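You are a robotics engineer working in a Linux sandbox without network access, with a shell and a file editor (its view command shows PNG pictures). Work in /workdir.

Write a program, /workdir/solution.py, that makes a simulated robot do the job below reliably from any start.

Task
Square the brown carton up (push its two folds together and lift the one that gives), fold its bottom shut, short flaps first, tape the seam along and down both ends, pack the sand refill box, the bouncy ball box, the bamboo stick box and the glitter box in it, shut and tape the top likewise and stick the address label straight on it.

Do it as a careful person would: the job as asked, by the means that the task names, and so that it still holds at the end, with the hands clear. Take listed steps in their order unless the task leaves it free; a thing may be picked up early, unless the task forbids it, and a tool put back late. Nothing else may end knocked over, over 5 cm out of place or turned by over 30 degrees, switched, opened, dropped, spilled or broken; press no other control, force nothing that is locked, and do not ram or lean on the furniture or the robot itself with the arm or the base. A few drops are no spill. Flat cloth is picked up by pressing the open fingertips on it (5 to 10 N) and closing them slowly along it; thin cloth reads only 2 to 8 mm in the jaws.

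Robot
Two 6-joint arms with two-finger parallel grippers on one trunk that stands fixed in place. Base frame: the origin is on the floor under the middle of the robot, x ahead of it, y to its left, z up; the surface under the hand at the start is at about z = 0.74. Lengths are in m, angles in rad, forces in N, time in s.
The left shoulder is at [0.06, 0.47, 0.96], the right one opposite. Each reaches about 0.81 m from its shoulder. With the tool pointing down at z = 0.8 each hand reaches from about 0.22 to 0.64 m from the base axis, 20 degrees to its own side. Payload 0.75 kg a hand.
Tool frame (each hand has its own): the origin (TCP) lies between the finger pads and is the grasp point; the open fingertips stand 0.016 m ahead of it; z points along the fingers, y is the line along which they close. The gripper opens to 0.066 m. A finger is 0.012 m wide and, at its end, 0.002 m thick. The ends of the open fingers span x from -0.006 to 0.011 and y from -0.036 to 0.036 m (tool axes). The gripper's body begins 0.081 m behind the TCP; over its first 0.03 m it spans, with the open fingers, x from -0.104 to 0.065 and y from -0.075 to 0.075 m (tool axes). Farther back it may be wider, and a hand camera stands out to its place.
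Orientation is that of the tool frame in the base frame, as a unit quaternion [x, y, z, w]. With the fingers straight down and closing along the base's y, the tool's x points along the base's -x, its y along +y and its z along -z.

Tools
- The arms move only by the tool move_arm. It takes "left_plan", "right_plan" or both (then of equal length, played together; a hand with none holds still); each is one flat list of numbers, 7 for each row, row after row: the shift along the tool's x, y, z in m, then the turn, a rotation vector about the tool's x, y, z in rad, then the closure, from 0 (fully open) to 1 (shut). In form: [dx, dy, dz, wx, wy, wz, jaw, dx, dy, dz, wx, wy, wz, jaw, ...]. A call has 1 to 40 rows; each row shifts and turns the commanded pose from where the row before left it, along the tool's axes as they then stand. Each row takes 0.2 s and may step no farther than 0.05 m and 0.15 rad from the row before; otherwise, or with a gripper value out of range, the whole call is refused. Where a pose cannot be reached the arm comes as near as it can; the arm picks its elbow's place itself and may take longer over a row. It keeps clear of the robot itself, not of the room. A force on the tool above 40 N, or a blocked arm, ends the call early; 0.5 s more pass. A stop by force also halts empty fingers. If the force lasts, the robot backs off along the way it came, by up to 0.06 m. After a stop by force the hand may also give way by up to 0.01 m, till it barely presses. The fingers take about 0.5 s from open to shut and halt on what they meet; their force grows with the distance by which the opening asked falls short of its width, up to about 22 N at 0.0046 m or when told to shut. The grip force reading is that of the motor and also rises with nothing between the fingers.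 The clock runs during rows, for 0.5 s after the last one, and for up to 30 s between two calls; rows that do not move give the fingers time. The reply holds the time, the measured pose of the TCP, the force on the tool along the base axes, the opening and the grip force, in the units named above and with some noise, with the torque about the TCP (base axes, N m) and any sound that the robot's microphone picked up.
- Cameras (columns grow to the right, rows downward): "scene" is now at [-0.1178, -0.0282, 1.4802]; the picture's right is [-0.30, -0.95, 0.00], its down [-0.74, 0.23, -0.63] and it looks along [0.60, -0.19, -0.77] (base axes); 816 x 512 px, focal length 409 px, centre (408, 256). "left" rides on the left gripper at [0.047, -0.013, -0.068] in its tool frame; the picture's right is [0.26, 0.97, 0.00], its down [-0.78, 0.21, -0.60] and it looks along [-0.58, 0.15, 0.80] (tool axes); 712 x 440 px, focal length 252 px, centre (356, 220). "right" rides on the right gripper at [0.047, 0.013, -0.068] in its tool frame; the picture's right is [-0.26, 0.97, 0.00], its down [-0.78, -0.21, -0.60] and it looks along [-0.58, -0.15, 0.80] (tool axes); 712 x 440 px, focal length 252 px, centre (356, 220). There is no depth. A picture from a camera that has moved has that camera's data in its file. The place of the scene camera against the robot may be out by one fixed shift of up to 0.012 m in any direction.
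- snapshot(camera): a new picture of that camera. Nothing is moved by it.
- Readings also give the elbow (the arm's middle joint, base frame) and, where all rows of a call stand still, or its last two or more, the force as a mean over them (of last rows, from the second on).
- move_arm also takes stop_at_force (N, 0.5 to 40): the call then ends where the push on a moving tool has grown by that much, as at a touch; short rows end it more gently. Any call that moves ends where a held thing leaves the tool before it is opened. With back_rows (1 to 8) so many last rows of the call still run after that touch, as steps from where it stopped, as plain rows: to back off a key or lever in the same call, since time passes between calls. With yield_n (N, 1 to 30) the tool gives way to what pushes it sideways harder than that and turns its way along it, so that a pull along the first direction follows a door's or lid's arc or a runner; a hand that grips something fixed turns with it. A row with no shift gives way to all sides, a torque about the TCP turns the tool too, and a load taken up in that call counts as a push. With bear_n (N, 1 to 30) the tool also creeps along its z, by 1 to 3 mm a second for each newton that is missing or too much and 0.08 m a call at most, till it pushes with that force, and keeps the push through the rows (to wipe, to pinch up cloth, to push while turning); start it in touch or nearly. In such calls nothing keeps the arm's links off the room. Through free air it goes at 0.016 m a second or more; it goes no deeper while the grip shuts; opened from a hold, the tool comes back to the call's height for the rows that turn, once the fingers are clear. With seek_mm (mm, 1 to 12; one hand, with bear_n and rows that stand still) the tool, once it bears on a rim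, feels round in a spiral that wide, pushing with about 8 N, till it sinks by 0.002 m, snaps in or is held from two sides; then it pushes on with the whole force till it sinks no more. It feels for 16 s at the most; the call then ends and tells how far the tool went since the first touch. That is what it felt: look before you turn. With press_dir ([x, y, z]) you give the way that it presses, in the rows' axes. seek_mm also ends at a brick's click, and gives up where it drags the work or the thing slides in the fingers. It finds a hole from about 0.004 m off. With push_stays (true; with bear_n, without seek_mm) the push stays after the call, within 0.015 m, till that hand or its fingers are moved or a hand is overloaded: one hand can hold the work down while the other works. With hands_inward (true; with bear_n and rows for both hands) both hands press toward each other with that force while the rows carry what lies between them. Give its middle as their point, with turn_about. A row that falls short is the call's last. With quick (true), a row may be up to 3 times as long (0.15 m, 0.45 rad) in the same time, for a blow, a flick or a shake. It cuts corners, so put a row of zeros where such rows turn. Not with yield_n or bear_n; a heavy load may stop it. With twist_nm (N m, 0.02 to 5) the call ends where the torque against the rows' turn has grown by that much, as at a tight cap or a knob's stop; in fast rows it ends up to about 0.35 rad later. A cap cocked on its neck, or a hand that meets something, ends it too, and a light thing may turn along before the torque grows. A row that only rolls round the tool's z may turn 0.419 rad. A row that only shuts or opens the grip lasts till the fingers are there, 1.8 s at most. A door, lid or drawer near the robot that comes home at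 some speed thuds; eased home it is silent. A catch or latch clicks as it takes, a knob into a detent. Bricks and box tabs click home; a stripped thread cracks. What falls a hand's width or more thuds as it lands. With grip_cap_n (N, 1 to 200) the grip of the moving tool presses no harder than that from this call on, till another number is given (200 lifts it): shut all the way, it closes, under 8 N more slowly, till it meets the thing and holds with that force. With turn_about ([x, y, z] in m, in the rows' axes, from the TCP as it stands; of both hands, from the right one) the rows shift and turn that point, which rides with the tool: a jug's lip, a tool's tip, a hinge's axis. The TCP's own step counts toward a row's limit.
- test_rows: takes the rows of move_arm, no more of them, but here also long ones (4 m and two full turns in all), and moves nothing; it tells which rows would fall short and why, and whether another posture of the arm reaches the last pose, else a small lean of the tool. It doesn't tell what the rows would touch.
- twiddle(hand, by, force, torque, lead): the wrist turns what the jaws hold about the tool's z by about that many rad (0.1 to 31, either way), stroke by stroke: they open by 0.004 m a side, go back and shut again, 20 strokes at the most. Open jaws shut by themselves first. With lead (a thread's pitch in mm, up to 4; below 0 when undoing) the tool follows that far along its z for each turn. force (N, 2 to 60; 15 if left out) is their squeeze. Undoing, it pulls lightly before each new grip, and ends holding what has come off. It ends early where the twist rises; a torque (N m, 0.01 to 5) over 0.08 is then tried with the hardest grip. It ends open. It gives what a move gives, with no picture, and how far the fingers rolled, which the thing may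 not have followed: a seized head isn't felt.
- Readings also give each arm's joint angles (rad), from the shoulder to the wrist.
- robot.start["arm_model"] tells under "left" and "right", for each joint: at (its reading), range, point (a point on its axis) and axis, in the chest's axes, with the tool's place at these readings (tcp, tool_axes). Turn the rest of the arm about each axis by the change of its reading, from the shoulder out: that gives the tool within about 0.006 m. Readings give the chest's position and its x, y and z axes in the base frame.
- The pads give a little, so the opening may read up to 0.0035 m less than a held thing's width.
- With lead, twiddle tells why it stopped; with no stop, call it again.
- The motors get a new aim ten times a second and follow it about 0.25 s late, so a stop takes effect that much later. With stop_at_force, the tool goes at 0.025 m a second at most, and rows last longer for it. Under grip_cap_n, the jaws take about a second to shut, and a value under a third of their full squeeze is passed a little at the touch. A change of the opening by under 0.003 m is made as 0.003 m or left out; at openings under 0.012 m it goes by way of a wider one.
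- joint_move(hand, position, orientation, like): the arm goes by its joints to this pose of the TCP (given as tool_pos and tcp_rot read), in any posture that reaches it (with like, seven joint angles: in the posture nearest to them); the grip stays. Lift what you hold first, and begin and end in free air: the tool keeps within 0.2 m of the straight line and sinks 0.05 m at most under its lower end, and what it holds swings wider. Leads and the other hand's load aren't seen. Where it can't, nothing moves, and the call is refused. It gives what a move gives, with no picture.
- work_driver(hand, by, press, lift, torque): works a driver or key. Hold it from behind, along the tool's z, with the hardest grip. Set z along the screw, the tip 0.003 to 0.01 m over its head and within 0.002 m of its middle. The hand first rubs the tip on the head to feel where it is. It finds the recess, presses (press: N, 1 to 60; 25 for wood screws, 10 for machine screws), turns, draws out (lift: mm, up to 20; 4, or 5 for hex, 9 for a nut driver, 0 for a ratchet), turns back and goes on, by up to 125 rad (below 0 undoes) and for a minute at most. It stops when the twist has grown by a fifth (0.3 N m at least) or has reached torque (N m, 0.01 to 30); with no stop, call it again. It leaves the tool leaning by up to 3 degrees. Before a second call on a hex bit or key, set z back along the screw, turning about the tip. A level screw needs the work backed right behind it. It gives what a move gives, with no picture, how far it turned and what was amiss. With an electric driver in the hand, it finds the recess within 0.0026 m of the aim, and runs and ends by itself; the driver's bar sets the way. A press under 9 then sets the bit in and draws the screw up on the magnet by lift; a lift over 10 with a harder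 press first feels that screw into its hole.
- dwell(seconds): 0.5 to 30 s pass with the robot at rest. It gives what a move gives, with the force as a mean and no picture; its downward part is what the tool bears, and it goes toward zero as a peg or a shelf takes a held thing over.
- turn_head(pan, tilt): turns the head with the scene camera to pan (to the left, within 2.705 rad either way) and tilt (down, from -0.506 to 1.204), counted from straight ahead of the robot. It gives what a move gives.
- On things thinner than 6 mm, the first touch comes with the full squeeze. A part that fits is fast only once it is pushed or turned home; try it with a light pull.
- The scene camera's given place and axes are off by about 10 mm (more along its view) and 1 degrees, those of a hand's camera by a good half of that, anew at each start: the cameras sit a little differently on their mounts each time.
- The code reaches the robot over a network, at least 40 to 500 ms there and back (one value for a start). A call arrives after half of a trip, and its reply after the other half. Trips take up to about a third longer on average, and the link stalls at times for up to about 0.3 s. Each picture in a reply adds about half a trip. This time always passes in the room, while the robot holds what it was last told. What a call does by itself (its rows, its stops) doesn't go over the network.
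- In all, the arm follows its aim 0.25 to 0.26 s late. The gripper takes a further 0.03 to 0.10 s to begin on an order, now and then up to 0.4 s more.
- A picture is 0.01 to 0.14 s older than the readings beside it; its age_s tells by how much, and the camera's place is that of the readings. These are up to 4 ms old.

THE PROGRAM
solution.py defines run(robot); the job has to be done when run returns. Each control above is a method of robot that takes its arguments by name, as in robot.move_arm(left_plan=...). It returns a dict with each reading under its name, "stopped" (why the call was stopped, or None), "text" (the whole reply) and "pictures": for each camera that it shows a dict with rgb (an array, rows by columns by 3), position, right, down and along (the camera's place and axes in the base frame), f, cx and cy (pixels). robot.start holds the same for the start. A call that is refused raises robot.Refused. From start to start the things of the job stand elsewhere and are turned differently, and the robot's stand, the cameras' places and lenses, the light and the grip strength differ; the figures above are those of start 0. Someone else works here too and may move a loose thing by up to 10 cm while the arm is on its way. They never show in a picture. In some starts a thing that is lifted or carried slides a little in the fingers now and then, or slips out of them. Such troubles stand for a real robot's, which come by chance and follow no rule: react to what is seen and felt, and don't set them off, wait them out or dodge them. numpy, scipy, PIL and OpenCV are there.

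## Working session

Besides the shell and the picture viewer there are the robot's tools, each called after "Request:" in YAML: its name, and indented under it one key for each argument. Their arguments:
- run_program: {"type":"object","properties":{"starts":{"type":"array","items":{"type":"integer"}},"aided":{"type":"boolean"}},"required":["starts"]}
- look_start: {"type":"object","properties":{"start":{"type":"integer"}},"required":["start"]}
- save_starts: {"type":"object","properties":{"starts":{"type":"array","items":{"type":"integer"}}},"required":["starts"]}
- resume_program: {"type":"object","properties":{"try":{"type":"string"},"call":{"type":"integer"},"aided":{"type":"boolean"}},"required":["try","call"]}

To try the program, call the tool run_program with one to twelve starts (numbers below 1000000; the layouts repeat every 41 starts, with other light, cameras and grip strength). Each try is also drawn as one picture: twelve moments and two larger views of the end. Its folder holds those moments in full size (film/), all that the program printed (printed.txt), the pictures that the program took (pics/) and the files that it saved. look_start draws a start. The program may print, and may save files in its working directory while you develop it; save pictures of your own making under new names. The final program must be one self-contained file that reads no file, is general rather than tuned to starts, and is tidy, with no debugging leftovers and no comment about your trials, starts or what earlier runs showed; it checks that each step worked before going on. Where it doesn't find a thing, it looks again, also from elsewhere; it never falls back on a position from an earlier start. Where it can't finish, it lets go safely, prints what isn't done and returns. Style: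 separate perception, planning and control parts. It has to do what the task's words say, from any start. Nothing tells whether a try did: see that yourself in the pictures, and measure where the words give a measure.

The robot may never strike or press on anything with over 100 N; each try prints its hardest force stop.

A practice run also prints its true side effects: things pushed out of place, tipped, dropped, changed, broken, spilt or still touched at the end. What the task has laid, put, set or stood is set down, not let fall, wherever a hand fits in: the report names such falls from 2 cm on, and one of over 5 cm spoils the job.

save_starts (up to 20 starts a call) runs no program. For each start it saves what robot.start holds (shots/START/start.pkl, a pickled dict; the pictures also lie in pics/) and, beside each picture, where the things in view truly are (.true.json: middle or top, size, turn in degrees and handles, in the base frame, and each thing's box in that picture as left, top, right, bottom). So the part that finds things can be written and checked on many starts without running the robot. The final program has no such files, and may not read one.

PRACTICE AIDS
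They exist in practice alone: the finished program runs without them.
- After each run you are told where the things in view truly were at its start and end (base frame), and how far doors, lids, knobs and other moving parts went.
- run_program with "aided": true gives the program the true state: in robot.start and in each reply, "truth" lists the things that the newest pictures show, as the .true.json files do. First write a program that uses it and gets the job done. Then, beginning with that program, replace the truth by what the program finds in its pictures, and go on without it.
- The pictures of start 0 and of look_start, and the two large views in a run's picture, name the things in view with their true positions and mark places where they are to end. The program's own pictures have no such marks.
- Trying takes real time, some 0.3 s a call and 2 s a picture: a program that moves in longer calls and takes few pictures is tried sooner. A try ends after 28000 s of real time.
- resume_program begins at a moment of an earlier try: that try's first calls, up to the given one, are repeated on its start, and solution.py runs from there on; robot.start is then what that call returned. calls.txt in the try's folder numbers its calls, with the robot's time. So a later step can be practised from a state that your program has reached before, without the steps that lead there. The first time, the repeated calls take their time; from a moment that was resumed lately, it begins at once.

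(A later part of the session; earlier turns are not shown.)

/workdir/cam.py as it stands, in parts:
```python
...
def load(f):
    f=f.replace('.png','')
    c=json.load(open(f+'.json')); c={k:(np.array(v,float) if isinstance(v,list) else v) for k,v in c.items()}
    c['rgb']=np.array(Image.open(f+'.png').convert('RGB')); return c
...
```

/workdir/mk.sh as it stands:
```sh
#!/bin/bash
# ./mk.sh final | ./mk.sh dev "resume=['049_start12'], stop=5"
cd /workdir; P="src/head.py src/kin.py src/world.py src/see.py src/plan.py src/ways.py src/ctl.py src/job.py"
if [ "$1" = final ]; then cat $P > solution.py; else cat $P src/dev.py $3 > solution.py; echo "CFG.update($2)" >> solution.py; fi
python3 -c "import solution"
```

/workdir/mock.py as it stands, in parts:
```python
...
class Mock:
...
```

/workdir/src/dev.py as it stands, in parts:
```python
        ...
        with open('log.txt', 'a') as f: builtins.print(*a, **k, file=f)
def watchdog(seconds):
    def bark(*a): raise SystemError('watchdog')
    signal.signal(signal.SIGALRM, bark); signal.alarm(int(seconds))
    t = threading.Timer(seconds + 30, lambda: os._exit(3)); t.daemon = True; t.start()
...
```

Request:
run_program:
  starts: [12,21,24]
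  aided: true

```text
start 12: the program crashed; ended at 4 s after 3 calls; force stops 0; side effects: none; picture: runs/049_start12/film.png
truly, at the start (base frame, m): brown carton middle [0.448, -0.09, 0.742], turned -90.0 degrees; sand refill box middle [0.334, 0.169, 0.758], turned -137.0 degrees; brown carton inside top [0.403, -0.09, 0.813], turned -90.0 degrees; bouncy ball box middle [0.451, 0.213, 0.757], turned 78.0 degrees; bamboo stick box middle [0.372, 0.082, 0.755], turned -92.0 degrees; glitter box middle [0.512, 0.047, 0.756], turned 73.0 degrees; address label middle [0.608, 0.13, 0.815], turned -90.0 degrees; brown carton back wall middle [0.448, -0.23, 0.751], turned to 178.0 degrees (shut 90.0, open 0.0); brown carton back bottom flap middle [0.362, -0.23, 0.751], turned to 0.0 degrees (shut 90.0, open 0.0); brown carton back top flap middle [0.534, -0.23, 0.751], turned to 0.0 degrees (shut 90.0, open 0.0); brown carton front bottom flap middle [0.362, -0.09, 0.742], turned to 0.0 degrees (shut 90.0, open 0.0); brown carton left wall middle [0.448, -0.06, 0.748], turned to 2.0 degrees (shut 90.0, open 0.0); brown carton left bottom flap middle [0.366, -0.06, 0.748], turned to 0.0 degrees (shut 90.0, open 0.0); brown carton front top flap middle [0.534, -0.09, 0.742], turned to 0.0 degrees (shut 90.0, open 0.0); brown carton left top flap middle [0.53, -0.06, 0.748], turned to 0.0 degrees (shut 90.0, open 0.0); red tape gun middle [0.472, -0.453, 0.769], turned 5.0 degrees
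truly, at the end (base frame, m): brown carton middle [0.448, -0.09, 0.742], turned -90.0 degrees; sand refill box middle [0.334, 0.169, 0.758], turned -137.0 degrees; brown carton inside top [0.403, -0.09, 0.813], turned -90.0 degrees; bouncy ball box middle [0.451, 0.213, 0.757], turned 78.0 degrees; bamboo stick box middle [0.372, 0.082, 0.755], turned -92.0 degrees; glitter box middle [0.512, 0.047, 0.756], turned 73.0 degrees; address label middle [0.608, 0.13, 0.815], turned -90.0 degrees; red tape gun middle [0.472, -0.453, 0.769], turned 5.0 degrees; brown carton back bottom flap middle [0.362, -0.23, 0.751], turned to 0.0 degrees (shut 90.0, open 0.0); brown carton right wall middle [0.448, -0.26, 0.744], turned to 2.0 degrees (shut 90.0, open 0.0); brown carton back wall middle [0.448, -0.23, 0.751], turned to 178.0 degrees (shut 90.0, open 0.0); brown carton right top flap middle [0.53, -0.26, 0.744], turned to -0.0 degrees (shut 90.0, open 0.0); yellow face cloth middle [0.511, -0.725, 0.755], its own corners [[0.469, -0.723, 0.742], [0.468, -0.834, 0.745], [0.561, -0.834, 0.743], [0.6, -0.689, 0.743]], 47% lying open; brown carton back top flap middle [0.534, -0.23, 0.751], turned to 0.0 degrees (shut 90.0, open 0.0)
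truly, parts that move: brown carton back wall turns from 90 (shut) to 0 (open) degrees: 178 at the start, 178 to 178 on the way, 178 at the end; brown carton back bottom flap turns from 90 (shut) to 0 (open) degrees: 0 at the start, 0 to 0 on the way, 0 at the end; brown carton back top flap turns from 90 (shut) to 0 (open) degrees: 0 at the start, 0 to 0 on the way, 0 at the end; brown carton front bottom flap turns from 90 (shut) to 0 (open) degrees: 0 at the start, 0 to 0 on the way, 0 at the end; brown carton left wall turns from 90 (shut) to 0 (open) degrees: 2 at the start, 2 to 2 on the way, 2 at the end; brown carton left bottom flap turns from 90 (shut) to 0 (open) degrees: 0 at the start, 0 to 0 on the way, 0 at the end; brown carton front top flap turns from 90 (shut) to 0 (open) degrees: 0 at the start, 0 to 0 on the way, 0 at the end; brown carton left top flap turns from 90 (shut) to 0 (open) degrees: 0 at the start, 0 to 0 on the way, 0 at the end
Traceback (most recent call last):
  File "solution.py", line 1624, in run
    try: step()
         ~~~~^^
  File "solution.py", line 1044, in look_round
    self.eyes.survey(self.stand_back)
    ~~~~~~~~~~~~~~~~^^^^^^^^^^^^^^^^^
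  File "solution.py", line 1555, in survey
    if not MOCK: s.robot.turn_head(pan=-0.15, tilt=1.0); s.snap()
                                                         ~~~~~~^^
  File "solution.py", line 1545, in snap
    o = s.robot.snapshot(camera=c); s.now = o.get('truth') or []; s.seen.update({t['name']: t for t in s.now}); return s.now
  File "solution.py", line 1534, in call
    with open('looks.pkl', 'ab') as f: pickle.dump(rec, f)
                                       ~~~~~~~~~~~^^^^^^^^
_pickle.PicklingError: Can't pickle <class '<run_path>.Carton'>: import of module '<run_path>' failed

start 21: the program crashed; ended at 5 s after 3 calls; force stops 0; side effects: none; picture: runs/049_start21/film.png
truly, at the start (base frame, m): brown carton middle [0.448, -0.09, 0.742], turned -90.0 degrees; sand refill box middle [0.336, 0.212, 0.758], turned 81.0 degrees; brown carton inside top [0.403, -0.09, 0.813], turned -90.0 degrees; bouncy ball box middle [0.512, 0.194, 0.757], turned -61.0 degrees; bamboo stick box middle [0.328, 0.066, 0.755], turned -128.0 degrees; glitter box middle [0.506, 0.055, 0.756], turned 129.0 degrees; address label middle [0.608, 0.13, 0.815], turned -90.0 degrees; brown carton left bottom flap middle [0.366, -0.06, 0.748], turned to 0.0 degrees (shut 90.0, open 0.0); brown carton front bottom flap middle [0.362, -0.09, 0.742], turned to 0.0 degrees (shut 90.0, open 0.0); brown carton back bottom flap middle [0.362, -0.23, 0.751], turned to 0.0 degrees (shut 90.0, open 0.0); brown carton left wall middle [0.448, -0.06, 0.748], turned to 2.0 degrees (shut 90.0, open 0.0); label feeder middle [0.634, 0.13, 0.777], turned -90.0 degrees; brown carton back wall middle [0.448, -0.23, 0.751], turned to 178.0 degrees (shut 90.0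, open 0.0); brown carton left top flap middle [0.53, -0.06, 0.748], turned to 0.0 degrees (shut 90.0, open 0.0); brown carton front top flap middle [0.534, -0.09, 0.742], turned to 0.0 degrees (shut 90.0, open 0.0); brown carton back top flap middle [0.534, -0.23, 0.751], turned to 0.0 degrees (shut 90.0, open 0.0)
truly, at the end (base frame, m): brown carton middle [0.448, -0.09, 0.742], turned -90.0 degrees; sand refill box middle [0.336, 0.212, 0.758], turned 81.0 degrees; brown carton inside top [0.403, -0.09, 0.813], turned -90.0 degrees; bouncy ball box middle [0.512, 0.194, 0.757], turned -61.0 degrees; bamboo stick box middle [0.328, 0.066, 0.755], turned -128.0 degrees; glitter box middle [0.506, 0.055, 0.756], turned 129.0 degrees; address label middle [0.608, 0.13, 0.815], turned -90.0 degrees; red tape gun middle [0.472, -0.453, 0.769], turned 5.0 degrees; brown carton back bottom flap middle [0.362, -0.23, 0.751], turned to 0.0 degrees (shut 90.0, open 0.0); brown carton back wall middle [0.448, -0.23, 0.751], turned to 178.0 degrees (shut 90.0, open 0.0); brown carton right top flap middle [0.531, -0.26, 0.744], turned to -0.0 degrees (shut 90.0, open 0.0); yellow face cloth middle [0.511, -0.724, 0.755], its own corners [[0.469, -0.723, 0.742], [0.468, -0.834, 0.745], [0.561, -0.834, 0.743], [0.6, -0.688, 0.743]], 47% lying open; brown carton back top flap middle [0.534, -0.23, 0.751], turned to 0.0 degrees (shut 90.0, open 0.0)
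truly, parts that move: brown carton left bottom flap turns from 90 (shut) to 0 (open) degrees: 0 at the start, 0 to 0 on the way, 0 at the end; brown carton front bottom flap turns from 90 (shut) to 0 (open) degrees: 0 at the start, 0 to 0 on the way, 0 at the end; brown carton back bottom flap turns from 90 (shut) to 0 (open) degrees: 0 at the start, 0 to 0 on the way, 0 at the end; brown carton left wall turns from 90 (shut) to 0 (open) degrees: 2 at the start, 2 to 2 on the way, 2 at the end; brown carton back wall turns from 90 (shut) to 0 (open) degrees: 178 at the start, 178 to 178 on the way, 178 at the end; brown carton left top flap turns from 90 (shut) to 0 (open) degrees: 0 at the start, 0 to 0 on the way, 0 at the end; brown carton front top flap turns from 90 (shut) to 0 (open) degrees: 0 at the start, 0 to 0 on the way, 0 at the end; brown carton back top flap turns from 90 (shut) to 0 (open) degrees: 0 at the start, 0 to 0 on the way, 0 at the end
Traceback (most recent call last):
  File "solution.py", line 1624, in run
    try: step()
         ~~~~^^
  File "solution.py", line 1044, in look_round
    self.eyes.survey(self.stand_back)
    ~~~~~~~~~~~~~~~~^^^^^^^^^^^^^^^^^
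  File "solution.py", line 1555, in survey
    if not MOCK: s.robot.turn_head(pan=-0.15, tilt=1.0); s.snap()
                                                         ~~~~~~^^
  File "solution.py", line 1545, in snap
    o = s.robot.snapshot(camera=c); s.now = o.get('truth') or []; s.seen.update({t['name']: t for t in s.now}); return s.now
  File "solution.py", line 1534, in call
    with open('looks.pkl', 'ab') as f: pickle.dump(rec, f)
                                       ~~~~~~~~~~~^^^^^^^^
_pickle.PicklingError: Can't pickle <class '<run_path>.Carton'>: import of module '<run_path>' failed

start 24: the program crashed; ended at 4 s after 3 calls; force stops 0; side effects: none; picture: runs/049_start24/film.png
truly, at the start (base frame, m): brown carton middle [0.448, -0.09, 0.742], turned -90.0 degrees; sand refill box middle [0.348, 0.175, 0.758], turned -92.0 degrees; brown carton inside top [0.403, -0.09, 0.813], turned -90.0 degrees; bouncy ball box middle [0.461, 0.144, 0.757], turned 96.0 degrees; bamboo stick box middle [0.348, 0.085, 0.755], turned -92.0 degrees; glitter box middle [0.516, 0.074, 0.756], turned -83.0 degrees; address label middle [0.608, 0.13, 0.815], turned -90.0 degrees; brown carton front bottom flap middle [0.362, -0.09, 0.742], turned to 0.0 degrees (shut 90.0, open 0.0); brown carton left bottom flap middle [0.366, -0.06, 0.748], turned to 0.0 degrees (shut 90.0, open 0.0); brown carton back bottom flap middle [0.362, -0.23, 0.751], turned to 0.0 degrees (shut 90.0, open 0.0); brown carton left wall middle [0.448, -0.06, 0.748], turned to 2.0 degrees (shut 90.0, open 0.0); brown carton back wall middle [0.448, -0.23, 0.751], turned to 178.0 degrees (shut 90.0, open 0.0); brown carton left top flap middle [0.53, -0.06, 0.748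], turned to 0.0 degrees (shut 90.0, open 0.0); brown carton front top flap middle [0.534, -0.09, 0.742], turned to 0.0 degrees (shut 90.0, open 0.0); brown carton back top flap middle [0.534, -0.23, 0.751], turned to 0.0 degrees (shut 90.0, open 0.0); red tape gun middle [0.472, -0.453, 0.769], turned 5.0 degrees
truly, at the end (base frame, m): brown carton middle [0.448, -0.09, 0.742], turned -90.0 degrees; sand refill box middle [0.348, 0.175, 0.758], turned -92.0 degrees; brown carton inside top [0.403, -0.09, 0.813], turned -90.0 degrees; bouncy ball box middle [0.461, 0.144, 0.757], turned 96.0 degrees; bamboo stick box middle [0.348, 0.085, 0.755], turned -92.0 degrees; glitter box middle [0.516, 0.074, 0.756], turned -83.0 degrees; address label middle [0.608, 0.13, 0.815], turned -90.0 degrees; red tape gun middle [0.472, -0.453, 0.769], turned 5.0 degrees; brown carton back bottom flap middle [0.362, -0.23, 0.751], turned to 0.0 degrees (shut 90.0, open 0.0); brown carton right wall middle [0.448, -0.26, 0.744], turned to 2.0 degrees (shut 90.0, open 0.0); brown carton back wall middle [0.448, -0.23, 0.751], turned to 178.0 degrees (shut 90.0, open 0.0); brown carton right top flap middle [0.53, -0.26, 0.744], turned to -0.0 degrees (shut 90.0, open 0.0); yellow face cloth middle [0.511, -0.725, 0.755], its own corners [[0.469, -0.723, 0.742], [0.468, -0.834, 0.745], [0.561, -0.834, 0.743], [0.6, -0.689, 0.743]], 47% lying open; brown carton back top flap middle [0.534, -0.23, 0.751], turned to 0.0 degrees (shut 90.0, open 0.0)
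truly, parts that move: brown carton front bottom flap turns from 90 (shut) to 0 (open) degrees: 0 at the start, 0 to 0 on the way, 0 at the end; brown carton left bottom flap turns from 90 (shut) to 0 (open) degrees: 0 at the start, 0 to 0 on the way, 0 at the end; brown carton back bottom flap turns from 90 (shut) to 0 (open) degrees: 0 at the start, 0 to 0 on the way, 0 at the end; brown carton left wall turns from 90 (shut) to 0 (open) degrees: 2 at the start, 2 to 2 on the way, 2 at the end; brown carton back wall turns from 90 (shut) to 0 (open) degrees: 178 at the start, 178 to 178 on the way, 178 at the end; brown carton left top flap turns from 90 (shut) to 0 (open) degrees: 0 at the start, 0 to 0 on the way, 0 at the end; brown carton front top flap turns from 90 (shut) to 0 (open) degrees: 0 at the start, 0 to 0 on the way, 0 at the end; brown carton back top flap turns from 90 (shut) to 0 (open) degrees: 0 at the start, 0 to 0 on the way, 0 at the end
Traceback (most recent call last):
  File "solution.py", line 1624, in run
    try: step()
         ~~~~^^
  File "solution.py", line 1044, in look_round
    self.eyes.survey(self.stand_back)
    ~~~~~~~~~~~~~~~~^^^^^^^^^^^^^^^^^
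  File "solution.py", line 1555, in survey
    if not MOCK: s.robot.turn_head(pan=-0.15, tilt=1.0); s.snap()
                                                         ~~~~~~^^
  File "solution.py", line 1545, in snap
    o = s.robot.snapshot(camera=c); s.now = o.get('truth') or []; s.seen.update({t['name']: t for t in s.now}); return s.now
  File "solution.py", line 1534, in call
    with open('looks.pkl', 'ab') as f: pickle.dump(rec, f)
                                       ~~~~~~~~~~~^^^^^^^^
_pickle.PicklingError: Can't pickle <class '<run_path>.Carton'>: import of module '<run_path>' failed
```

```bash
cd /workdir; wc -l src/*.py; python3 - <<'E'
s=open('src/dev.py').read()
s=s.replace("def watchdog(seconds):","""import sys, types
if __name__ != 'solution':
    _m = sys.modules['solution'] = types.ModuleType('solution')
    for _k, _v in list(globals().items()):
        if isinstance(_v, type) and _v.__module__ == __name__: _v.__module__ = 'solution'; setattr(_m, _k, _v)
def watchdog(seconds):""")
open('src/dev.py','w').write(s)
E
./mk.sh dev "verbose={2:1,4:2,5:2,7:2,8:2,9:1,10:1,11:2,12:2},extra=True,stop=14"; cat > rp.py <<'E'
"""runs the dev build through runpy against the mock with truth, to catch errors in the logging code"""
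import runpy,os,sys,json,numpy as np
import mock; del os.environ['MOCK']; del sys.modules['solution']
m=mock.Mock(12); T=list({t['name']: t for c in ('scene', 'left', 'right') for t in json.load(open(f'shots/12/pics/000_{c}.true.json'))['things']}.values())
pics=dict(m.start['pictures']); mock.Mock.snapshot=lambda s,camera: dict(s.o,truth=T,pictures={camera:pics[camera]})
os.makedirs('/tmp/rp',exist_ok=True); os.chdir('/tmp/rp'); os.system('rm -f log.txt looks.pkl')
runpy.run_path('/workdir/solution.py')['run'](m); os.system('tail -4 log.txt')
E
timeout 100 python3 rp.py
```

```text
  249 src/ctl.py
  154 src/dev.py
   19 src/head.py
  480 src/job.py
  167 src/kin.py
  130 src/plan.py
    0 src/see.py
  303 src/ways.py
  125 src/world.py
 1627 total
  t194.3 l[445 5 717]e[-3 -1 -9]F[-0 -0 0]o66 r[450 -251 803]e[2 2 6]F[-0 -1 0]o66 
t194 carton at[448 -160 747] yaw90 up0.00 th2 fl[0 0 0 0] l[445 5 717]e[-3 -1 -9]F[-0 -0 0]o66 r[450 -251 803]e[2 2 6]F[-0 -1 0]o66
  t195.8 l[450 24 794]e[2 -1 12]F[-0 -0 0]o66 r[445 -358 820]e[-3 -2 1]F[-0 -1 0]o66 
!! TROUBLE t196 square the carton up the carton does not come square ['square_up:1220']
```

Request:
run_program:
  starts: [12,21,24]
  aided: true

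```text
start 12: the program ran to its end; ended at 180 s after 133 calls; force stops 0; side effects: order carton back bottom is still touched; order sand is still touched; order sticks is still touched; order balls is still touched; order glitter is still touched; order carton left bottom is still touched; picture: runs/050_start12/film.png
truly, at the start (base frame, m): brown carton middle [0.448, -0.09, 0.742], turned -90.0 degrees; sand refill box middle [0.334, 0.169, 0.758], turned -137.0 degrees; brown carton inside top [0.403, -0.09, 0.813], turned -90.0 degrees; bouncy ball box middle [0.451, 0.213, 0.757], turned 78.0 degrees; bamboo stick box middle [0.372, 0.082, 0.755], turned -92.0 degrees; glitter box middle [0.512, 0.047, 0.756], turned 73.0 degrees; address label middle [0.608, 0.13, 0.815], turned -90.0 degrees; brown carton back wall middle [0.448, -0.23, 0.751], turned to 178.0 degrees (shut 90.0, open 0.0); brown carton back bottom flap middle [0.362, -0.23, 0.751], turned to 0.0 degrees (shut 90.0, open 0.0); brown carton back top flap middle [0.534, -0.23, 0.751], turned to 0.0 degrees (shut 90.0, open 0.0); brown carton front bottom flap middle [0.362, -0.09, 0.742], turned to 0.0 degrees (shut 90.0, open 0.0); brown carton left wall middle [0.448, -0.06, 0.748], turned to 2.0 degrees (shut 90.0, open 0.0); brown carton left bottom flap middle [0.366, -0.06, 0.748], turned to 0.0 degrees (shut 90.0, open 0.0); brown carton front top flap middle [0.534, -0.09, 0.742], turned to 0.0 degrees (shut 90.0, open 0.0); brown carton left top flap middle [0.53, -0.06, 0.748], turned to 0.0 degrees (shut 90.0, open 0.0); red tape gun middle [0.472, -0.453, 0.769], turned 5.0 degrees
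truly, at the end (base frame, m): brown carton middle [0.34, -0.141, 0.863], turned -1.0 degrees; sand refill box middle [-0.013, 0.052, 0.851], turned -179.0 degrees; bouncy ball box middle [-0.013, -0.05, 0.85], turned 0.0 degrees; bamboo stick box middle [0.07, 0.056, 0.848], turned 0.0 degrees; glitter box middle [0.071, -0.05, 0.849], turned 0.0 degrees; address label middle [0.608, 0.13, 0.815], turned -90.0 degrees; brown carton right bottom flap middle [0.481, -0.121, 0.945], turned to 1.3 degrees (shut 90.0, open 0.0); brown carton back bottom flap middle [0.412, -0.061, 0.992], turned to -1.4 degrees (shut 90.0, open 0.0); brown carton left bottom flap middle [0.281, -0.117, 0.978], turned to -0.1 degrees (shut 90.0, open 0.0); brown carton back wall middle [0.4, -0.022, 0.915], turned to 110.6 degrees (shut 90.0, open 0.0); brown carton left wall middle [0.27, -0.079, 0.906], turned to 69.4 degrees (shut 90.0, open 0.0); brown carton front bottom flap middle [0.352, -0.181, 0.938], turned to -1.2 degrees (shut 90.0, open 0.0); brown carton right wall middle [0.471, -0.084, 0.873], turned to 69.4 degrees (shut 90.0, open 0.0); brown carton back top flap middle [0.389, 0.017, 0.84], turned to 0.2 degrees (shut 90.0, open 0.0); brown carton left top flap middle [0.26, -0.042, 0.833], turned to 3.3 degrees (shut 90.0, open 0.0); brown carton front top flap middle [0.328, -0.101, 0.787], turned to 0.7 degrees (shut 90.0, open 0.0)
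truly, parts that move: brown carton back wall turns from 90 (shut) to 0 (open) degrees: 178 at the start, 45 to 178 on the way, 110.6 at the end; brown carton back bottom flap turns from 90 (shut) to 0 (open) degrees: 0 at the start, -1.4 to 0 on the way, -1.4 at the end; brown carton back top flap turns from 90 (shut) to 0 (open) degrees: 0 at the start, -9.9 to 0.2 on the way, 0.2 at the end; brown carton front bottom flap turns from 90 (shut) to 0 (open) degrees: 0 at the start, -1.2 to 1.2 on the way, -1.2 at the end; brown carton left wall turns from 90 (shut) to 0 (open) degrees: 2 at the start, 2 to 125.7 on the way, 69.4 at the end; brown carton left bottom flap turns from 90 (shut) to 0 (open) degrees: 0 at the start, -0.1 to 1.5 on the way, -0.1 at the end; brown carton front top flap turns from 90 (shut) to 0 (open) degrees: 0 at the start, 0 to 1.7 on the way, 0.7 at the end; brown carton left top flap turns from 90 (shut) to 0 (open) degrees: 0 at the start, 0 to 3.3 on the way, 3.3 at the end

start 21: the program ran to its end; ended at 214 s after 148 calls; force stops 1, the hardest at 40 N; side effects: order sand is still touched; order sticks is still touched; order balls is still touched; order glitter is still touched; picture: runs/050_start21/film.png
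truly, at the start (base frame, m): brown carton middle [0.448, -0.09, 0.742], turned -90.0 degrees; sand refill box middle [0.336, 0.212, 0.758], turned 81.0 degrees; brown carton inside top [0.403, -0.09, 0.813], turned -90.0 degrees; bouncy ball box middle [0.512, 0.194, 0.757], turned -61.0 degrees; bamboo stick box middle [0.328, 0.066, 0.755], turned -128.0 degrees; glitter box middle [0.506, 0.055, 0.756], turned 129.0 degrees; address label middle [0.608, 0.13, 0.815], turned -90.0 degrees; brown carton left bottom flap middle [0.366, -0.06, 0.748], turned to 0.0 degrees (shut 90.0, open 0.0); brown carton front bottom flap middle [0.362, -0.09, 0.742], turned to 0.0 degrees (shut 90.0, open 0.0); brown carton back bottom flap middle [0.362, -0.23, 0.751], turned to 0.0 degrees (shut 90.0, open 0.0); brown carton left wall middle [0.448, -0.06, 0.748], turned to 2.0 degrees (shut 90.0, open 0.0); label feeder middle [0.634, 0.13, 0.777], turned -90.0 degrees; brown carton back wall middle [0.448, -0.23, 0.751], turned to 178.0 degrees (shut 90.0, open 0.0); brown carton left top flap middle [0.53, -0.06, 0.748], turned to 0.0 degrees (shut 90.0, open 0.0); brown carton front top flap middle [0.534, -0.09, 0.742], turned to 0.0 degrees (shut 90.0, open 0.0); brown carton back top flap middle [0.534, -0.23, 0.751], turned to 0.0 degrees (shut 90.0, open 0.0)
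truly, at the end (base frame, m): brown carton middle [0.38, -0.091, 0.742], turned -44.0 degrees; sand refill box middle [-0.018, 0.046, 0.851], turned 0.0 degrees; bouncy ball box middle [-0.018, -0.054, 0.85], turned 180.0 degrees; bamboo stick box middle [0.068, 0.057, 0.848], turned 0.0 degrees; glitter box middle [0.071, -0.048, 0.849], turned -1.0 degrees; address label middle [0.609, 0.135, 0.815], turned -93.0 degrees; brown carton left wall middle [0.316, -0.029, 0.813], turned to 79.9 degrees (shut 90.0, open 0.0); brown carton right wall middle [0.462, -0.17, 0.812], turned to 79.9 degrees (shut 90.0, open 0.0); brown carton right bottom flap middle [0.405, -0.23, 0.812], turned to -0.4 degrees (shut 90.0, open 0.0); brown carton left top flap middle [0.378, 0.024, 0.812], turned to 13.4 degrees (shut 90.0, open 0.0); brown carton left bottom flap middle [0.259, -0.088, 0.813], turned to 1.0 degrees (shut 90.0, open 0.0); brown carton right top flap middle [0.519, -0.111, 0.812], turned to 0.1 degrees (shut 90.0, open 0.0); brown carton back wall middle [0.398, -0.108, 0.883], turned to 100.1 degrees (shut 90.0, open 0.0); brown carton back bottom flap middle [0.338, -0.17, 0.884], turned to -0.4 degrees (shut 90.0, open 0.0); brown carton back top flap middle [0.457, -0.046, 0.889], turned to -8.2 degrees (shut 90.0, open 0.0); brown carton front top flap middle [0.44, -0.029, 0.742], turned to -0.1 degrees (shut 90.0, open 0.0)
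truly, parts that move: brown carton left bottom flap turns from 90 (shut) to 0 (open) degrees: 0 at the start, 0 to 1 on the way, 1 at the end; brown carton front bottom flap turns from 90 (shut) to 0 (open) degrees: 0 at the start, -0.1 to 3.9 on the way, 1.1 at the end; brown carton back bottom flap turns from 90 (shut) to 0 (open) degrees: 0 at the start, -0.4 to 0.2 on the way, -0.4 at the end; brown carton left wall turns from 90 (shut) to 0 (open) degrees: 2 at the start, 2 to 135 on the way, 79.9 at the end; brown carton back wall turns from 90 (shut) to 0 (open) degrees: 178 at the start, 45 to 178 on the way, 100.1 at the end; brown carton left top flap turns from 90 (shut) to 0 (open) degrees: 0 at the start, 0 to 31 on the way, 13.4 at the end; brown carton front top flap turns from 90 (shut) to 0 (open) degrees: 0 at the start, -0.1 to 0.3 on the way, -0.1 at the end; brown carton back top flap turns from 90 (shut) to 0 (open) degrees: 0 at the start, -22.8 to 0.2 on the way, -8.2 at the end

start 24: the program ran to its end; ended at 201 s after 143 calls; force stops 0; side effects: order carton back bottom is still touched; order sand is still touched; order sticks is still touched; order balls is still touched; order glitter is still touched; order carton left bottom is still touched; picture: runs/050_start24/film.png
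truly, at the start (base frame, m): brown carton middle [0.448, -0.09, 0.742], turned -90.0 degrees; sand refill box middle [0.348, 0.175, 0.758], turned -92.0 degrees; brown carton inside top [0.403, -0.09, 0.813], turned -90.0 degrees; bouncy ball box middle [0.461, 0.144, 0.757], turned 96.0 degrees; bamboo stick box middle [0.348, 0.085, 0.755], turned -92.0 degrees; glitter box middle [0.516, 0.074, 0.756], turned -83.0 degrees; address label middle [0.608, 0.13, 0.815], turned -90.0 degrees; brown carton front bottom flap middle [0.362, -0.09, 0.742], turned to 0.0 degrees (shut 90.0, open 0.0); brown carton left bottom flap middle [0.366, -0.06, 0.748], turned to 0.0 degrees (shut 90.0, open 0.0); brown carton back bottom flap middle [0.362, -0.23, 0.751], turned to 0.0 degrees (shut 90.0, open 0.0); brown carton left wall middle [0.448, -0.06, 0.748], turned to 2.0 degrees (shut 90.0, open 0.0); brown carton back wall middle [0.448, -0.23, 0.751], turned to 178.0 degrees (shut 90.0, open 0.0); brown carton left top flap middle [0.53, -0.06, 0.748], turned to 0.0 degrees (shut 90.0, open 0.0); brown carton front top flap middle [0.534, -0.09, 0.742], turned to 0.0 degrees (shut 90.0, open 0.0); brown carton back top flap middle [0.534, -0.23, 0.751], turned to 0.0 degrees (shut 90.0, open 0.0); red tape gun middle [0.472, -0.453, 0.769], turned 5.0 degrees
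truly, at the end (base frame, m): brown carton middle [0.362, -0.157, 0.867], turned 7.0 degrees; sand refill box middle [-0.009, 0.059, 0.851], turned 1.0 degrees; brown carton inside top [0.359, -0.096, 0.925], turned 7.0 degrees; bouncy ball box middle [-0.006, -0.053, 0.85], turned 1.0 degrees; bamboo stick box middle [0.072, 0.058, 0.848], turned 0.0 degrees; glitter box middle [0.074, -0.048, 0.849], turned 180.0 degrees; address label middle [0.608, 0.13, 0.815], turned -90.0 degrees; brown carton back bottom flap middle [0.413, -0.038, 0.973], turned to -1.2 degrees (shut 90.0, open 0.0); brown carton right bottom flap middle [0.492, -0.093, 0.95], turned to 1.3 degrees (shut 90.0, open 0.0); brown carton left bottom flap middle [0.291, -0.118, 0.967], turned to 0.1 degrees (shut 90.0, open 0.0); brown carton front bottom flap middle [0.371, -0.175, 0.951], turned to -1.1 degrees (shut 90.0, open 0.0); brown carton back wall middle [0.404, -0.022, 0.889], turned to 113.9 degrees (shut 90.0, open 0.0); brown carton left wall middle [0.283, -0.102, 0.886], turned to 66.1 degrees (shut 90.0, open 0.0); brown carton right wall middle [0.484, -0.077, 0.869], turned to 66.1 degrees (shut 90.0, open 0.0); brown carton back top flap middle [0.395, -0.005, 0.805], turned to -0.4 degrees (shut 90.0, open 0.0); brown carton left top flap middle [0.277, -0.087, 0.806], turned to 5.2 degrees (shut 90.0, open 0.0)
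truly, parts that move: brown carton front bottom flap turns from 90 (shut) to 0 (open) degrees: 0 at the start, -1.2 to 2.2 on the way, -1.1 at the end; brown carton left bottom flap turns from 90 (shut) to 0 (open) degrees: 0 at the start, 0 to 1.4 on the way, 0.1 at the end; brown carton back bottom flap turns from 90 (shut) to 0 (open) degrees: 0 at the start, -1.4 to 0 on the way, -1.2 at the end; brown carton left wall turns from 90 (shut) to 0 (open) degrees: 2 at the start, 2 to 126.3 on the way, 66.1 at the end; brown carton back wall turns from 90 (shut) to 0 (open) degrees: 178 at the start, 45 to 178 on the way, 113.9 at the end; brown carton left top flap turns from 90 (shut) to 0 (open) degrees: 0 at the start, 0 to 5.2 on the way, 5.2 at the end; brown carton front top flap turns from 90 (shut) to 0 (open) degrees: 0 at the start, -1.5 to 1.6 on the way, -1.5 at the end; brown carton back top flap turns from 90 (shut) to 0 (open) degrees: 0 at the start, -12.5 to 0 on the way, -0.4 at the end
```

```bash
cd /workdir; for s in 12 21; do echo "#### $s"; sed -n '/^## 2/,$p' runs/050_start$s/log.txt | cut -c1-190; done
```

```text
#### 12
## 2 square the carton up: t82 call 62 pics 5 real 125
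  t86.1 l[449 26 807]e[1 -2 5]F[2 -1 4]o66 r[446 -354 796]e[-2 1 -2]F[-10 -2 4]o66 
t86 carton at[448 -160 746] yaw90 up0.00 th2 fl[0 0 -0 0] l[449 26 807]e[1 -2 5]F[2 -1 4]o66 r[446 -354 796]e[-2 1 -2]F[-10 -2 4]o66
  t87.5 l[449 24 759]e[1 -2 5]F[-10 11 5]o66 r[445 -347 756]e[-3 2 1]F[4 0 4]o66 
  t88.3 l[451 23 757]e[3 -3 4]F[2 -1 4]o66 r[446 -350 753]e[-2 0 -1]F[-11 -0 2]o66 
  t89.1 l[448 27 754]e[0 1 0]F[-2 2 3]o66 r[447 -350 753]e[-1 -0 -2]F[-11 -1 3]o66 
  t90.5 l[449 24 746]e[1 -1 10]F[-12 16 13]o65 r[453 -349 744]e[5 1 9]F[-17 -5 22]o66 
  t91.3 l[448 25 746]e[0 -1 2]F[4 -4 -5]o66 r[451 -349 749]e[3 1 -0]F[8 2 -6]o66 
  t92.1 l[447 25 746]e[-1 -0 3]F[3 -2 -6]o66 r[452 -349 750]e[4 1 1]F[12 2 -7]o66 
  t92.9 l[447 25 747]e[-1 -1 3]F[4 -3 -5]o66 r[449 -350 750]e[1 0 1]F[10 3 -7]o66 
  t94.8 l[452 23 745]e[4 5 2]F[-14 20 7]o66 r[451 -319 748]e[3 -11 -1]F[-6 -11 5]o66 
  t95.6 l[454 23 746]e[6 8 2]F[-14 24 8]o66 r[452 -318 748]e[4 -16 -1]F[-9 -17 6]o66 
  t100.0 l[455 24 746]e[7 8 2]F[-11 21 7]o66 r[452 -299 815]e[4 -11 0]F[0 -9 -5]o66 
t100 carton at[455 -136 779] yaw90 up0.00 th31 fl[0 0 -0 0] l[455 24 746]e[7 8 2]F[-11 21 7]o66 r[452 -299 815]e[4 -11 0]F[0 -9 -5]o66
  t101.4 l[455 25 747]e[7 4 3]F[14 -6 -2]o66 r[451 -287 832]e[3 -8 -0]F[-2 -6 -7]o66 
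  t102.7 l[455 25 748]e[6 4 3]F[12 -5 -4]o66 r[454 -265 853]e[6 -9 4]F[2 -6 -1]o66 
  t103.8 l[455 25 748]e[7 4 4]F[11 -3 -3]o66 r[455 -245 866]e[7 -12 7]F[-12 -14 11]o66 
  t104.8 l[455 25 749]e[7 4 4]F[11 -1 -4]o66 r[455 -223 876]e[7 -9 11]F[-10 -13 13]o66 
  t106.3 l[451 21 749]e[3 0 5]F[8 -5 -5]o66 r[450 -314 827]e[2 -1 1]F[2 1 5]o66 
  t107.2 l[450 49 772]e[2 -0 -1]F[10 -10 -8]o66 r[449 -315 826]e[1 -2 -0]F[4 1 4]o66 
t107 carton at[453 -141 773] yaw90 up0.00 th25 fl[0 0 -0 0] l[450 49 772]e[2 -0 -1]F[10 -10 -8]o66 r[449 -315 826]e[1 -2 -0]F[4 1 4]o66
  t112.3 l[319 -57 779]e[1 2 -1]F[-1 6 3]o0 r[454 -342 783]e[-1 -3 -4]F[1 0 4]o66 
t112 carton at[453 -141 773] yaw91 up0.00 th25 fl[0 0 -0 0] l[319 -57 779]e[1 2 -1]F[-1 6 3]o0 r[454 -342 783]e[-1 -3 -4]F[1 0 4]o66
  t113.8 l[345 -60 760]e[1 -2 2]F[-4 12 6]o0 r[454 -342 782]e[-1 -3 -4]F[1 0 3]o66 
  t115.0 l[350 -67 752]e[6 -8 17]F[-5 12 16]o0 r[453 -342 782]e[-1 -3 -4]F[1 0 4]o66 
  t121.0 l[354 -65 752]e[10 -7 17]F[-1 7 13]o0 r[462 -96 834]e[9 -14 6]F[-21 -27 14]o66 
  t135.5 l[356 -65 752]e[12 -7 17]F[-2 6 13]o0 r[454 -253 861]e[0 2 0]F[13 5 -2]o66 
  t136.7 l[319 -56 778]e[1 2 -2]F[4 -13 -8]o0 r[454 -255 860]e[0 0 -1]F[12 6 -2]o66 
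t137 carton at[466 -72 814] yaw91 up0.00 th92 fl[1 -0 -0 0] l[319 -56 778]e[1 2 -2]F[4 -13 -8]o0 r[454 -255 860]e[0 0 -1]F[12 6 -2]o66
## 3 stand the carton up: t137 call 101 pics 20 real 242
t143 carton at[466 -71 814] yaw91 up0.00 th92 fl[1 0 -0 0] l[462 65 816]e[-2 -2 3]F[2 0 4]o66 r[467 -210 812]e[-1 1 -2]F[-1 1 3]o66
t155 carton at[401 -104 861] yaw133 up1.00 th72 fl[1 0 -0 0] l[296 -8 860]e[2 -1 -2]F[6 -5 -9]o66 r[485 -213 862]e[-1 -0 0]F[-14 -1 6]o66
## 4 fold the bottom's short flaps: t155 call 114 pics 26 real 281
  t163.3 l[319 -12 949]e[5 -1 3]F[-5 9 0]o66 r[490 -201 949]e[0 -3 3]F[-19 -8 -4]o66 at[401 -104 861] yaw133 up1.00 th72 fl[1 0 -0 0]
t163 carton at[401 -104 861] yaw133 up1.00 th72 fl[1 0 -0 0] l[319 -12 949]e[5 -1 3]F[-5 9 0]o66 r[490 -201 949]e[0 -3 3]F[-19 -8 -4]o66
  t164.8 l[324 -19 955]e[4 -2 3]F[-6 11 -1]o66 r[486 -194 954]e[2 -2 3]F[20 7 1]o66 at[402 -106 861] yaw134 up1.00 th74 fl[1 0 0 0]
  t165.9 l[321 -16 948]e[1 1 -4]F[5 -15 -1]o66 r[484 -193 952]e[1 -1 0]F[12 4 -1]o66 at[402 -105 861] yaw135 up1.00 th74 fl[1 0 0 0]
  t166.8 l[321 -16 950]e[1 1 -2]F[6 -14 -2]o66 r[483 -192 951]e[0 -1 -1]F[-20 -8 -4]o66 at[402 -104 861] yaw135 up1.00 th74 fl[1 0 0 0]
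  t171.4 l[350 -54 906]e[1 -6 18]F[3 -11 6]o66 r[454 -162 886]e[-0 -1 -3]F[-1 -0 3]o66 at[388 -122 862] yaw-172 up1.00 th44 fl[2 -1 1 -1]
  t179.9 l[337 -38 992]e[-1 -1 -1]F[1 -2 -7]o66 r[464 -172 991]e[0 -1 -2]F[-19 -8 -6]o66 at[371 -81 890] yaw-177 up0.89 th69 fl[-0 -1 1 -1]
t180 carton at[370 -82 889] yaw179 up0.88 th69 fl[-0 -1 1 -1] l[337 -38 992]e[-1 -1 -1]F[1 -2 -7]o66 r[464 -172 991]e[0 -1 -2]F[-19 -8 -6]o66
!! TROUBLE t180 fold the bottom's short flaps the short flaps do not stay down ['fold_short_flaps:1311']
#### 21
## 2 square the carton up: t90 call 62 pics 5 real 139
  t95.2 l[449 29 805]e[1 0 3]F[2 -1 4]o66 r[445 -355 800]e[-3 1 2]F[-10 -1 3]o66 
t95 carton at[448 -160 746] yaw90 up0.00 th2 fl[0 0 -0 0] l[449 29 805]e[1 0 3]F[2 -1 4]o66 r[445 -355 800]e[-3 1 2]F[-10 -1 3]o66
  t96.8 l[448 26 757]e[-0 0 4]F[-10 12 3]o66 r[445 -347 756]e[-3 3 2]F[2 -0 5]o66 
  t97.6 l[449 25 754]e[1 -1 0]F[-9 10 4]o66 r[447 -350 754]e[-1 -0 -0]F[-10 -1 5]o66 
  t98.4 l[448 26 752]e[0 0 -2]F[-12 14 4]o66 r[449 -350 754]e[0 -0 -1]F[-10 -1 4]o66 
  t99.9 l[449 24 744]e[1 -2 9]F[-18 21 14]o66 r[453 -348 744]e[4 1 8]F[-16 -3 21]o66 
  t100.7 l[449 24 744]e[1 -2 2]F[4 -4 -5]o66 r[449 -349 746]e[1 1 -3]F[5 1 -8]o66 
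  t101.5 l[449 24 744]e[1 -2 2]F[4 -4 -6]o66 r[450 -349 750]e[2 1 1]F[11 2 -8]o66 
  t102.4 l[449 24 745]e[1 -2 2]F[5 -4 -5]o66 r[448 -351 749]e[-1 -1 1]F[12 2 -7]o66 
  t104.2 l[450 20 744]e[2 2 2]F[-13 19 7]o66 r[452 -316 750]e[4 -8 1]F[-9 -10 5]o66 
  t105.0 l[453 22 744]e[5 6 2]F[-14 21 7]o66 r[453 -314 749]e[5 -12 0]F[-10 -14 5]o66 
  t105.8 l[456 23 745]e[8 9 2]F[-14 24 9]o66 r[454 -312 749]e[5 -16 -0]F[-10 -16 6]o66 
  t110.3 l[457 24 745]e[9 10 2]F[-9 18 11]o66 r[454 -304 813]e[6 -22 -0]F[-1 -17 -5]o66 
t110 carton at[450 -140 778] yaw89 up-0.00 th2 fl[0 -0 -0 0] l[457 24 745]e[9 10 2]F[-9 18 11]o66 r[454 -304 813]e[6 -22 -0]F[-1 -17 -5]o66
  t112.0 l[447 44 780]e[-1 0 -2]F[12 -12 -7]o66 r[449 -357 818]e[1 -1 -1]F[12 2 -6]o66 
  t113.2 l[453 46 799]e[1 0 -3]F[-0 -1 -7]o66 r[449 -341 800]e[1 -2 2]F[3 -0 4]o66 
t113 carton at[450 -145 746] yaw90 up-0.00 th2 fl[0 0 0 0] l[453 46 799]e[1 0 -3]F[-0 -1 -7]o66 r[449 -341 800]e[1 -2 2]F[3 -0 4]o66
  t115.0 l[451 40 754]e[0 -1 1]F[-11 11 5]o66 r[450 -336 756]e[1 -2 1]F[-1 -1 4]o66 
  t115.8 l[452 38 754]e[1 -3 -0]F[10 -10 -6]o66 r[448 -335 753]e[0 -0 -1]F[-5 -1 4]o66 
  t116.6 l[449 43 751]e[-2 2 -2]F[12 -11 -7]o66 r[448 -335 753]e[0 -0 -1]F[-4 -2 4]o66 
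  t118.0 l[452 41 744]e[1 -0 9]F[-16 16 15]o66 r[447 -335 743]e[-1 -0 8]F[-13 -7 23]o66 
  t118.8 l[450 41 745]e[-1 0 2]F[-3 2 -4]o66 r[447 -334 744]e[-1 1 -2]F[5 1 -8]o66 
  t119.6 l[450 41 745]e[-1 0 3]F[-2 1 -4]o66 r[448 -334 746]e[-1 1 -0]F[6 1 -8]o66 
  t120.5 l[450 41 746]e[-1 -0 3]F[-2 2 -4]o66 r[448 -333 746]e[-1 1 0]F[3 2 -8]o66 
  t122.3 l[454 36 744]e[3 3 2]F[-14 18 6]o66 r[453 -299 748]e[4 -7 2]F[-9 -9 6]o66 
  t123.2 l[454 37 744]e[3 6 2]F[-14 20 8]o66 r[455 -299 748]e[6 -13 2]F[-10 -14 7]o66 
  t124.0 l[455 38 744]e[5 8 2]F[-16 22 8]o66 r[457 -298 748]e[8 -18 2]F[-10 -19 9]o66 
  t128.4 l[456 38 744]e[6 9 2]F[-14 21 10]o66 r[455 -280 812]e[6 -13 1]F[0 -9 -6]o66 
t128 carton at[453 -120 779] yaw90 up-0.00 th30 fl[0 0 0 0] l[456 38 744]e[6 9 2]F[-14 21 10]o66 r[455 -280 812]e[6 -13 1]F[0 -9 -6]o66
  t130.1 l[456 39 746]e[5 4 3]F[13 -6 -3]o66 r[452 -273 833]e[3 -8 1]F[-0 -5 -7]o66 
  t131.3 l[456 40 746]e[5 4 4]F[13 -5 -2]o66 r[453 -249 851]e[4 -8 2]F[-0 -5 -7]o66 
  t132.8 l[456 41 747]e[5 5 4]F[12 -3 -2]o66 r[455 -226 864]e[6 -7 5]F[-11 -11 2]o66 
  t133.8 l[456 41 748]e[5 5 4]F[11 -1 -0]o66 r[455 -207 873]e[6 -7 8]F[-11 -10 4]o66 
  t135.2 l[455 40 748]e[4 4 4]F[8 -5 -3]o66 r[453 -301 830]e[4 -2 3]F[2 1 4]o66 
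  t136.4 l[450 68 770]e[-1 3 -3]F[9 -8 -9]o66 r[452 -301 830]e[4 -2 3]F[2 -0 4]o66 
t136 carton at[453 -124 772] yaw90 up0.00 th24 fl[0 0 0 0] l[450 68 770]e[-1 3 -3]F[9 -8 -9]o66 r[452 -301 830]e[4 -2 3]F[2 -0 4]o66
  t141.6 l[320 -35 782]e[1 3 2]F[-1 -3 3]o0 r[454 -324 786]e[3 -2 1]F[-2 -1 4]o66 
t142 carton at[453 -124 772] yaw90 up-0.00 th24 fl[0 0 0 0] l[320 -35 782]e[1 3 2]F[-1 -3 3]o0 r[454 -324 786]e[3 -2 1]F[-2 -1 4]o66
  t143.1 l[349 -34 760]e[4 5 2]F[-4 11 5]o0 r[454 -324 786]e[3 -2 1]F[-1 -1 3]o66 
  t144.3 l[353 -39 750]e[8 -0 15]F[-5 12 16]o0 r[454 -324 786]e[3 -2 1]F[-2 -1 3]o66 
  t150.4 l[352 -41 747]e[6 -2 12]F[-3 7 12]o0 r[466 -76 838]e[13 -12 9]F[-16 -21 7]o66 
  t165.0 l[352 -42 747]e[6 -3 12]F[-3 7 13]o0 r[454 -239 862]e[2 -2 1]F[13 5 -3]o66 
  t166.2 l[322 -35 776]e[3 4 -4]F[4 -13 -8]o0 r[454 -240 862]e[2 -3 1]F[10 6 -4]o66 
t166 carton at[468 -38 812] yaw86 up0.00 th79 fl[1 -0 -0 0] l[322 -35 776]e[3 4 -4]F[4 -13 -8]o0 r[454 -240 862]e[2 -3 1]F[10 6 -4]o66
  t167.9 l[336 8 778]e[-0 3 -2]F[3 -12 -8]o0 r[459 -190 868]e[1 -5 3]F[-12 -6 0]o66 
t168 carton at[468 -38 812] yaw86 up0.00 th79 fl[1 -0 -0 0][14 0 0 -3] l[336 8 778]e[-0 3 -2]F[3 -12 -8]o0 r[459 -190 868]e[1 -5 3]F[-12 -6 0]o66
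  t169.5 l[364 6 759]e[2 3 1]F[-4 10 5]o0 r[459 -189 869]e[2 -4 3]F[-10 -6 0]o66 
  t170.8 l[368 -0 750]e[6 -3 15]F[-7 12 19]o0 r[459 -189 869]e[2 -4 3]F[-8 -5 -0]o66 
   t175.2 STOP stopped in row 19 (right hand): the force on the tool passed its limit at 40 N (the readings are from after th
  t175.2 l[369 -5 753]e[6 -8 18]F[-1 2 4]o0 r[474 -49 843]e[-0 0 0]F[9 8 6]o65 
  t192.9 l[369 -6 755]e[7 -9 19]F[-1 -0 0]o0 r[463 -202 864]e[6 0 3]F[13 6 -3]o66 
  t194.3 l[339 0 799]e[3 -4 19]F[6 -12 -8]o0 r[463 -202 865]e[6 -1 4]F[12 7 -2]o66 
t194 carton at[469 -38 814] yaw84 up-0.00 th92 fl[1 1 -0 0][0 0 0 -8] l[339 0 799]e[3 -4 19]F[6 -12 -8]o0 r[463 -202 865]e[6 -1 4]F[12 7 -2]o66
## 3 stand the carton up: t194 call 134 pics 32 real 350
t200 carton at[469 -38 814] yaw84 up0.00 th92 fl[1 0 -0 -0][14 0 0 -8] l[485 92 835]e[1 -8 22]F[-12 7 4]o66 r[456 -177 817]e[3 -1 4]F[-0 0 4]o66
t214 carton at[389 -99 813] yaw136 up-0.00 th80 fl[1 0 -0 -0][13 -0 0 -8] l[296 -5 868]e[3 1 7]F[5 -7 -11]o66 r[485 -209 860]e[-1 4 -1]F[-13 -0 6]o66
!! TROUBLE t214 stand the carton up the carton does not stand ['stand_up:1255']
```

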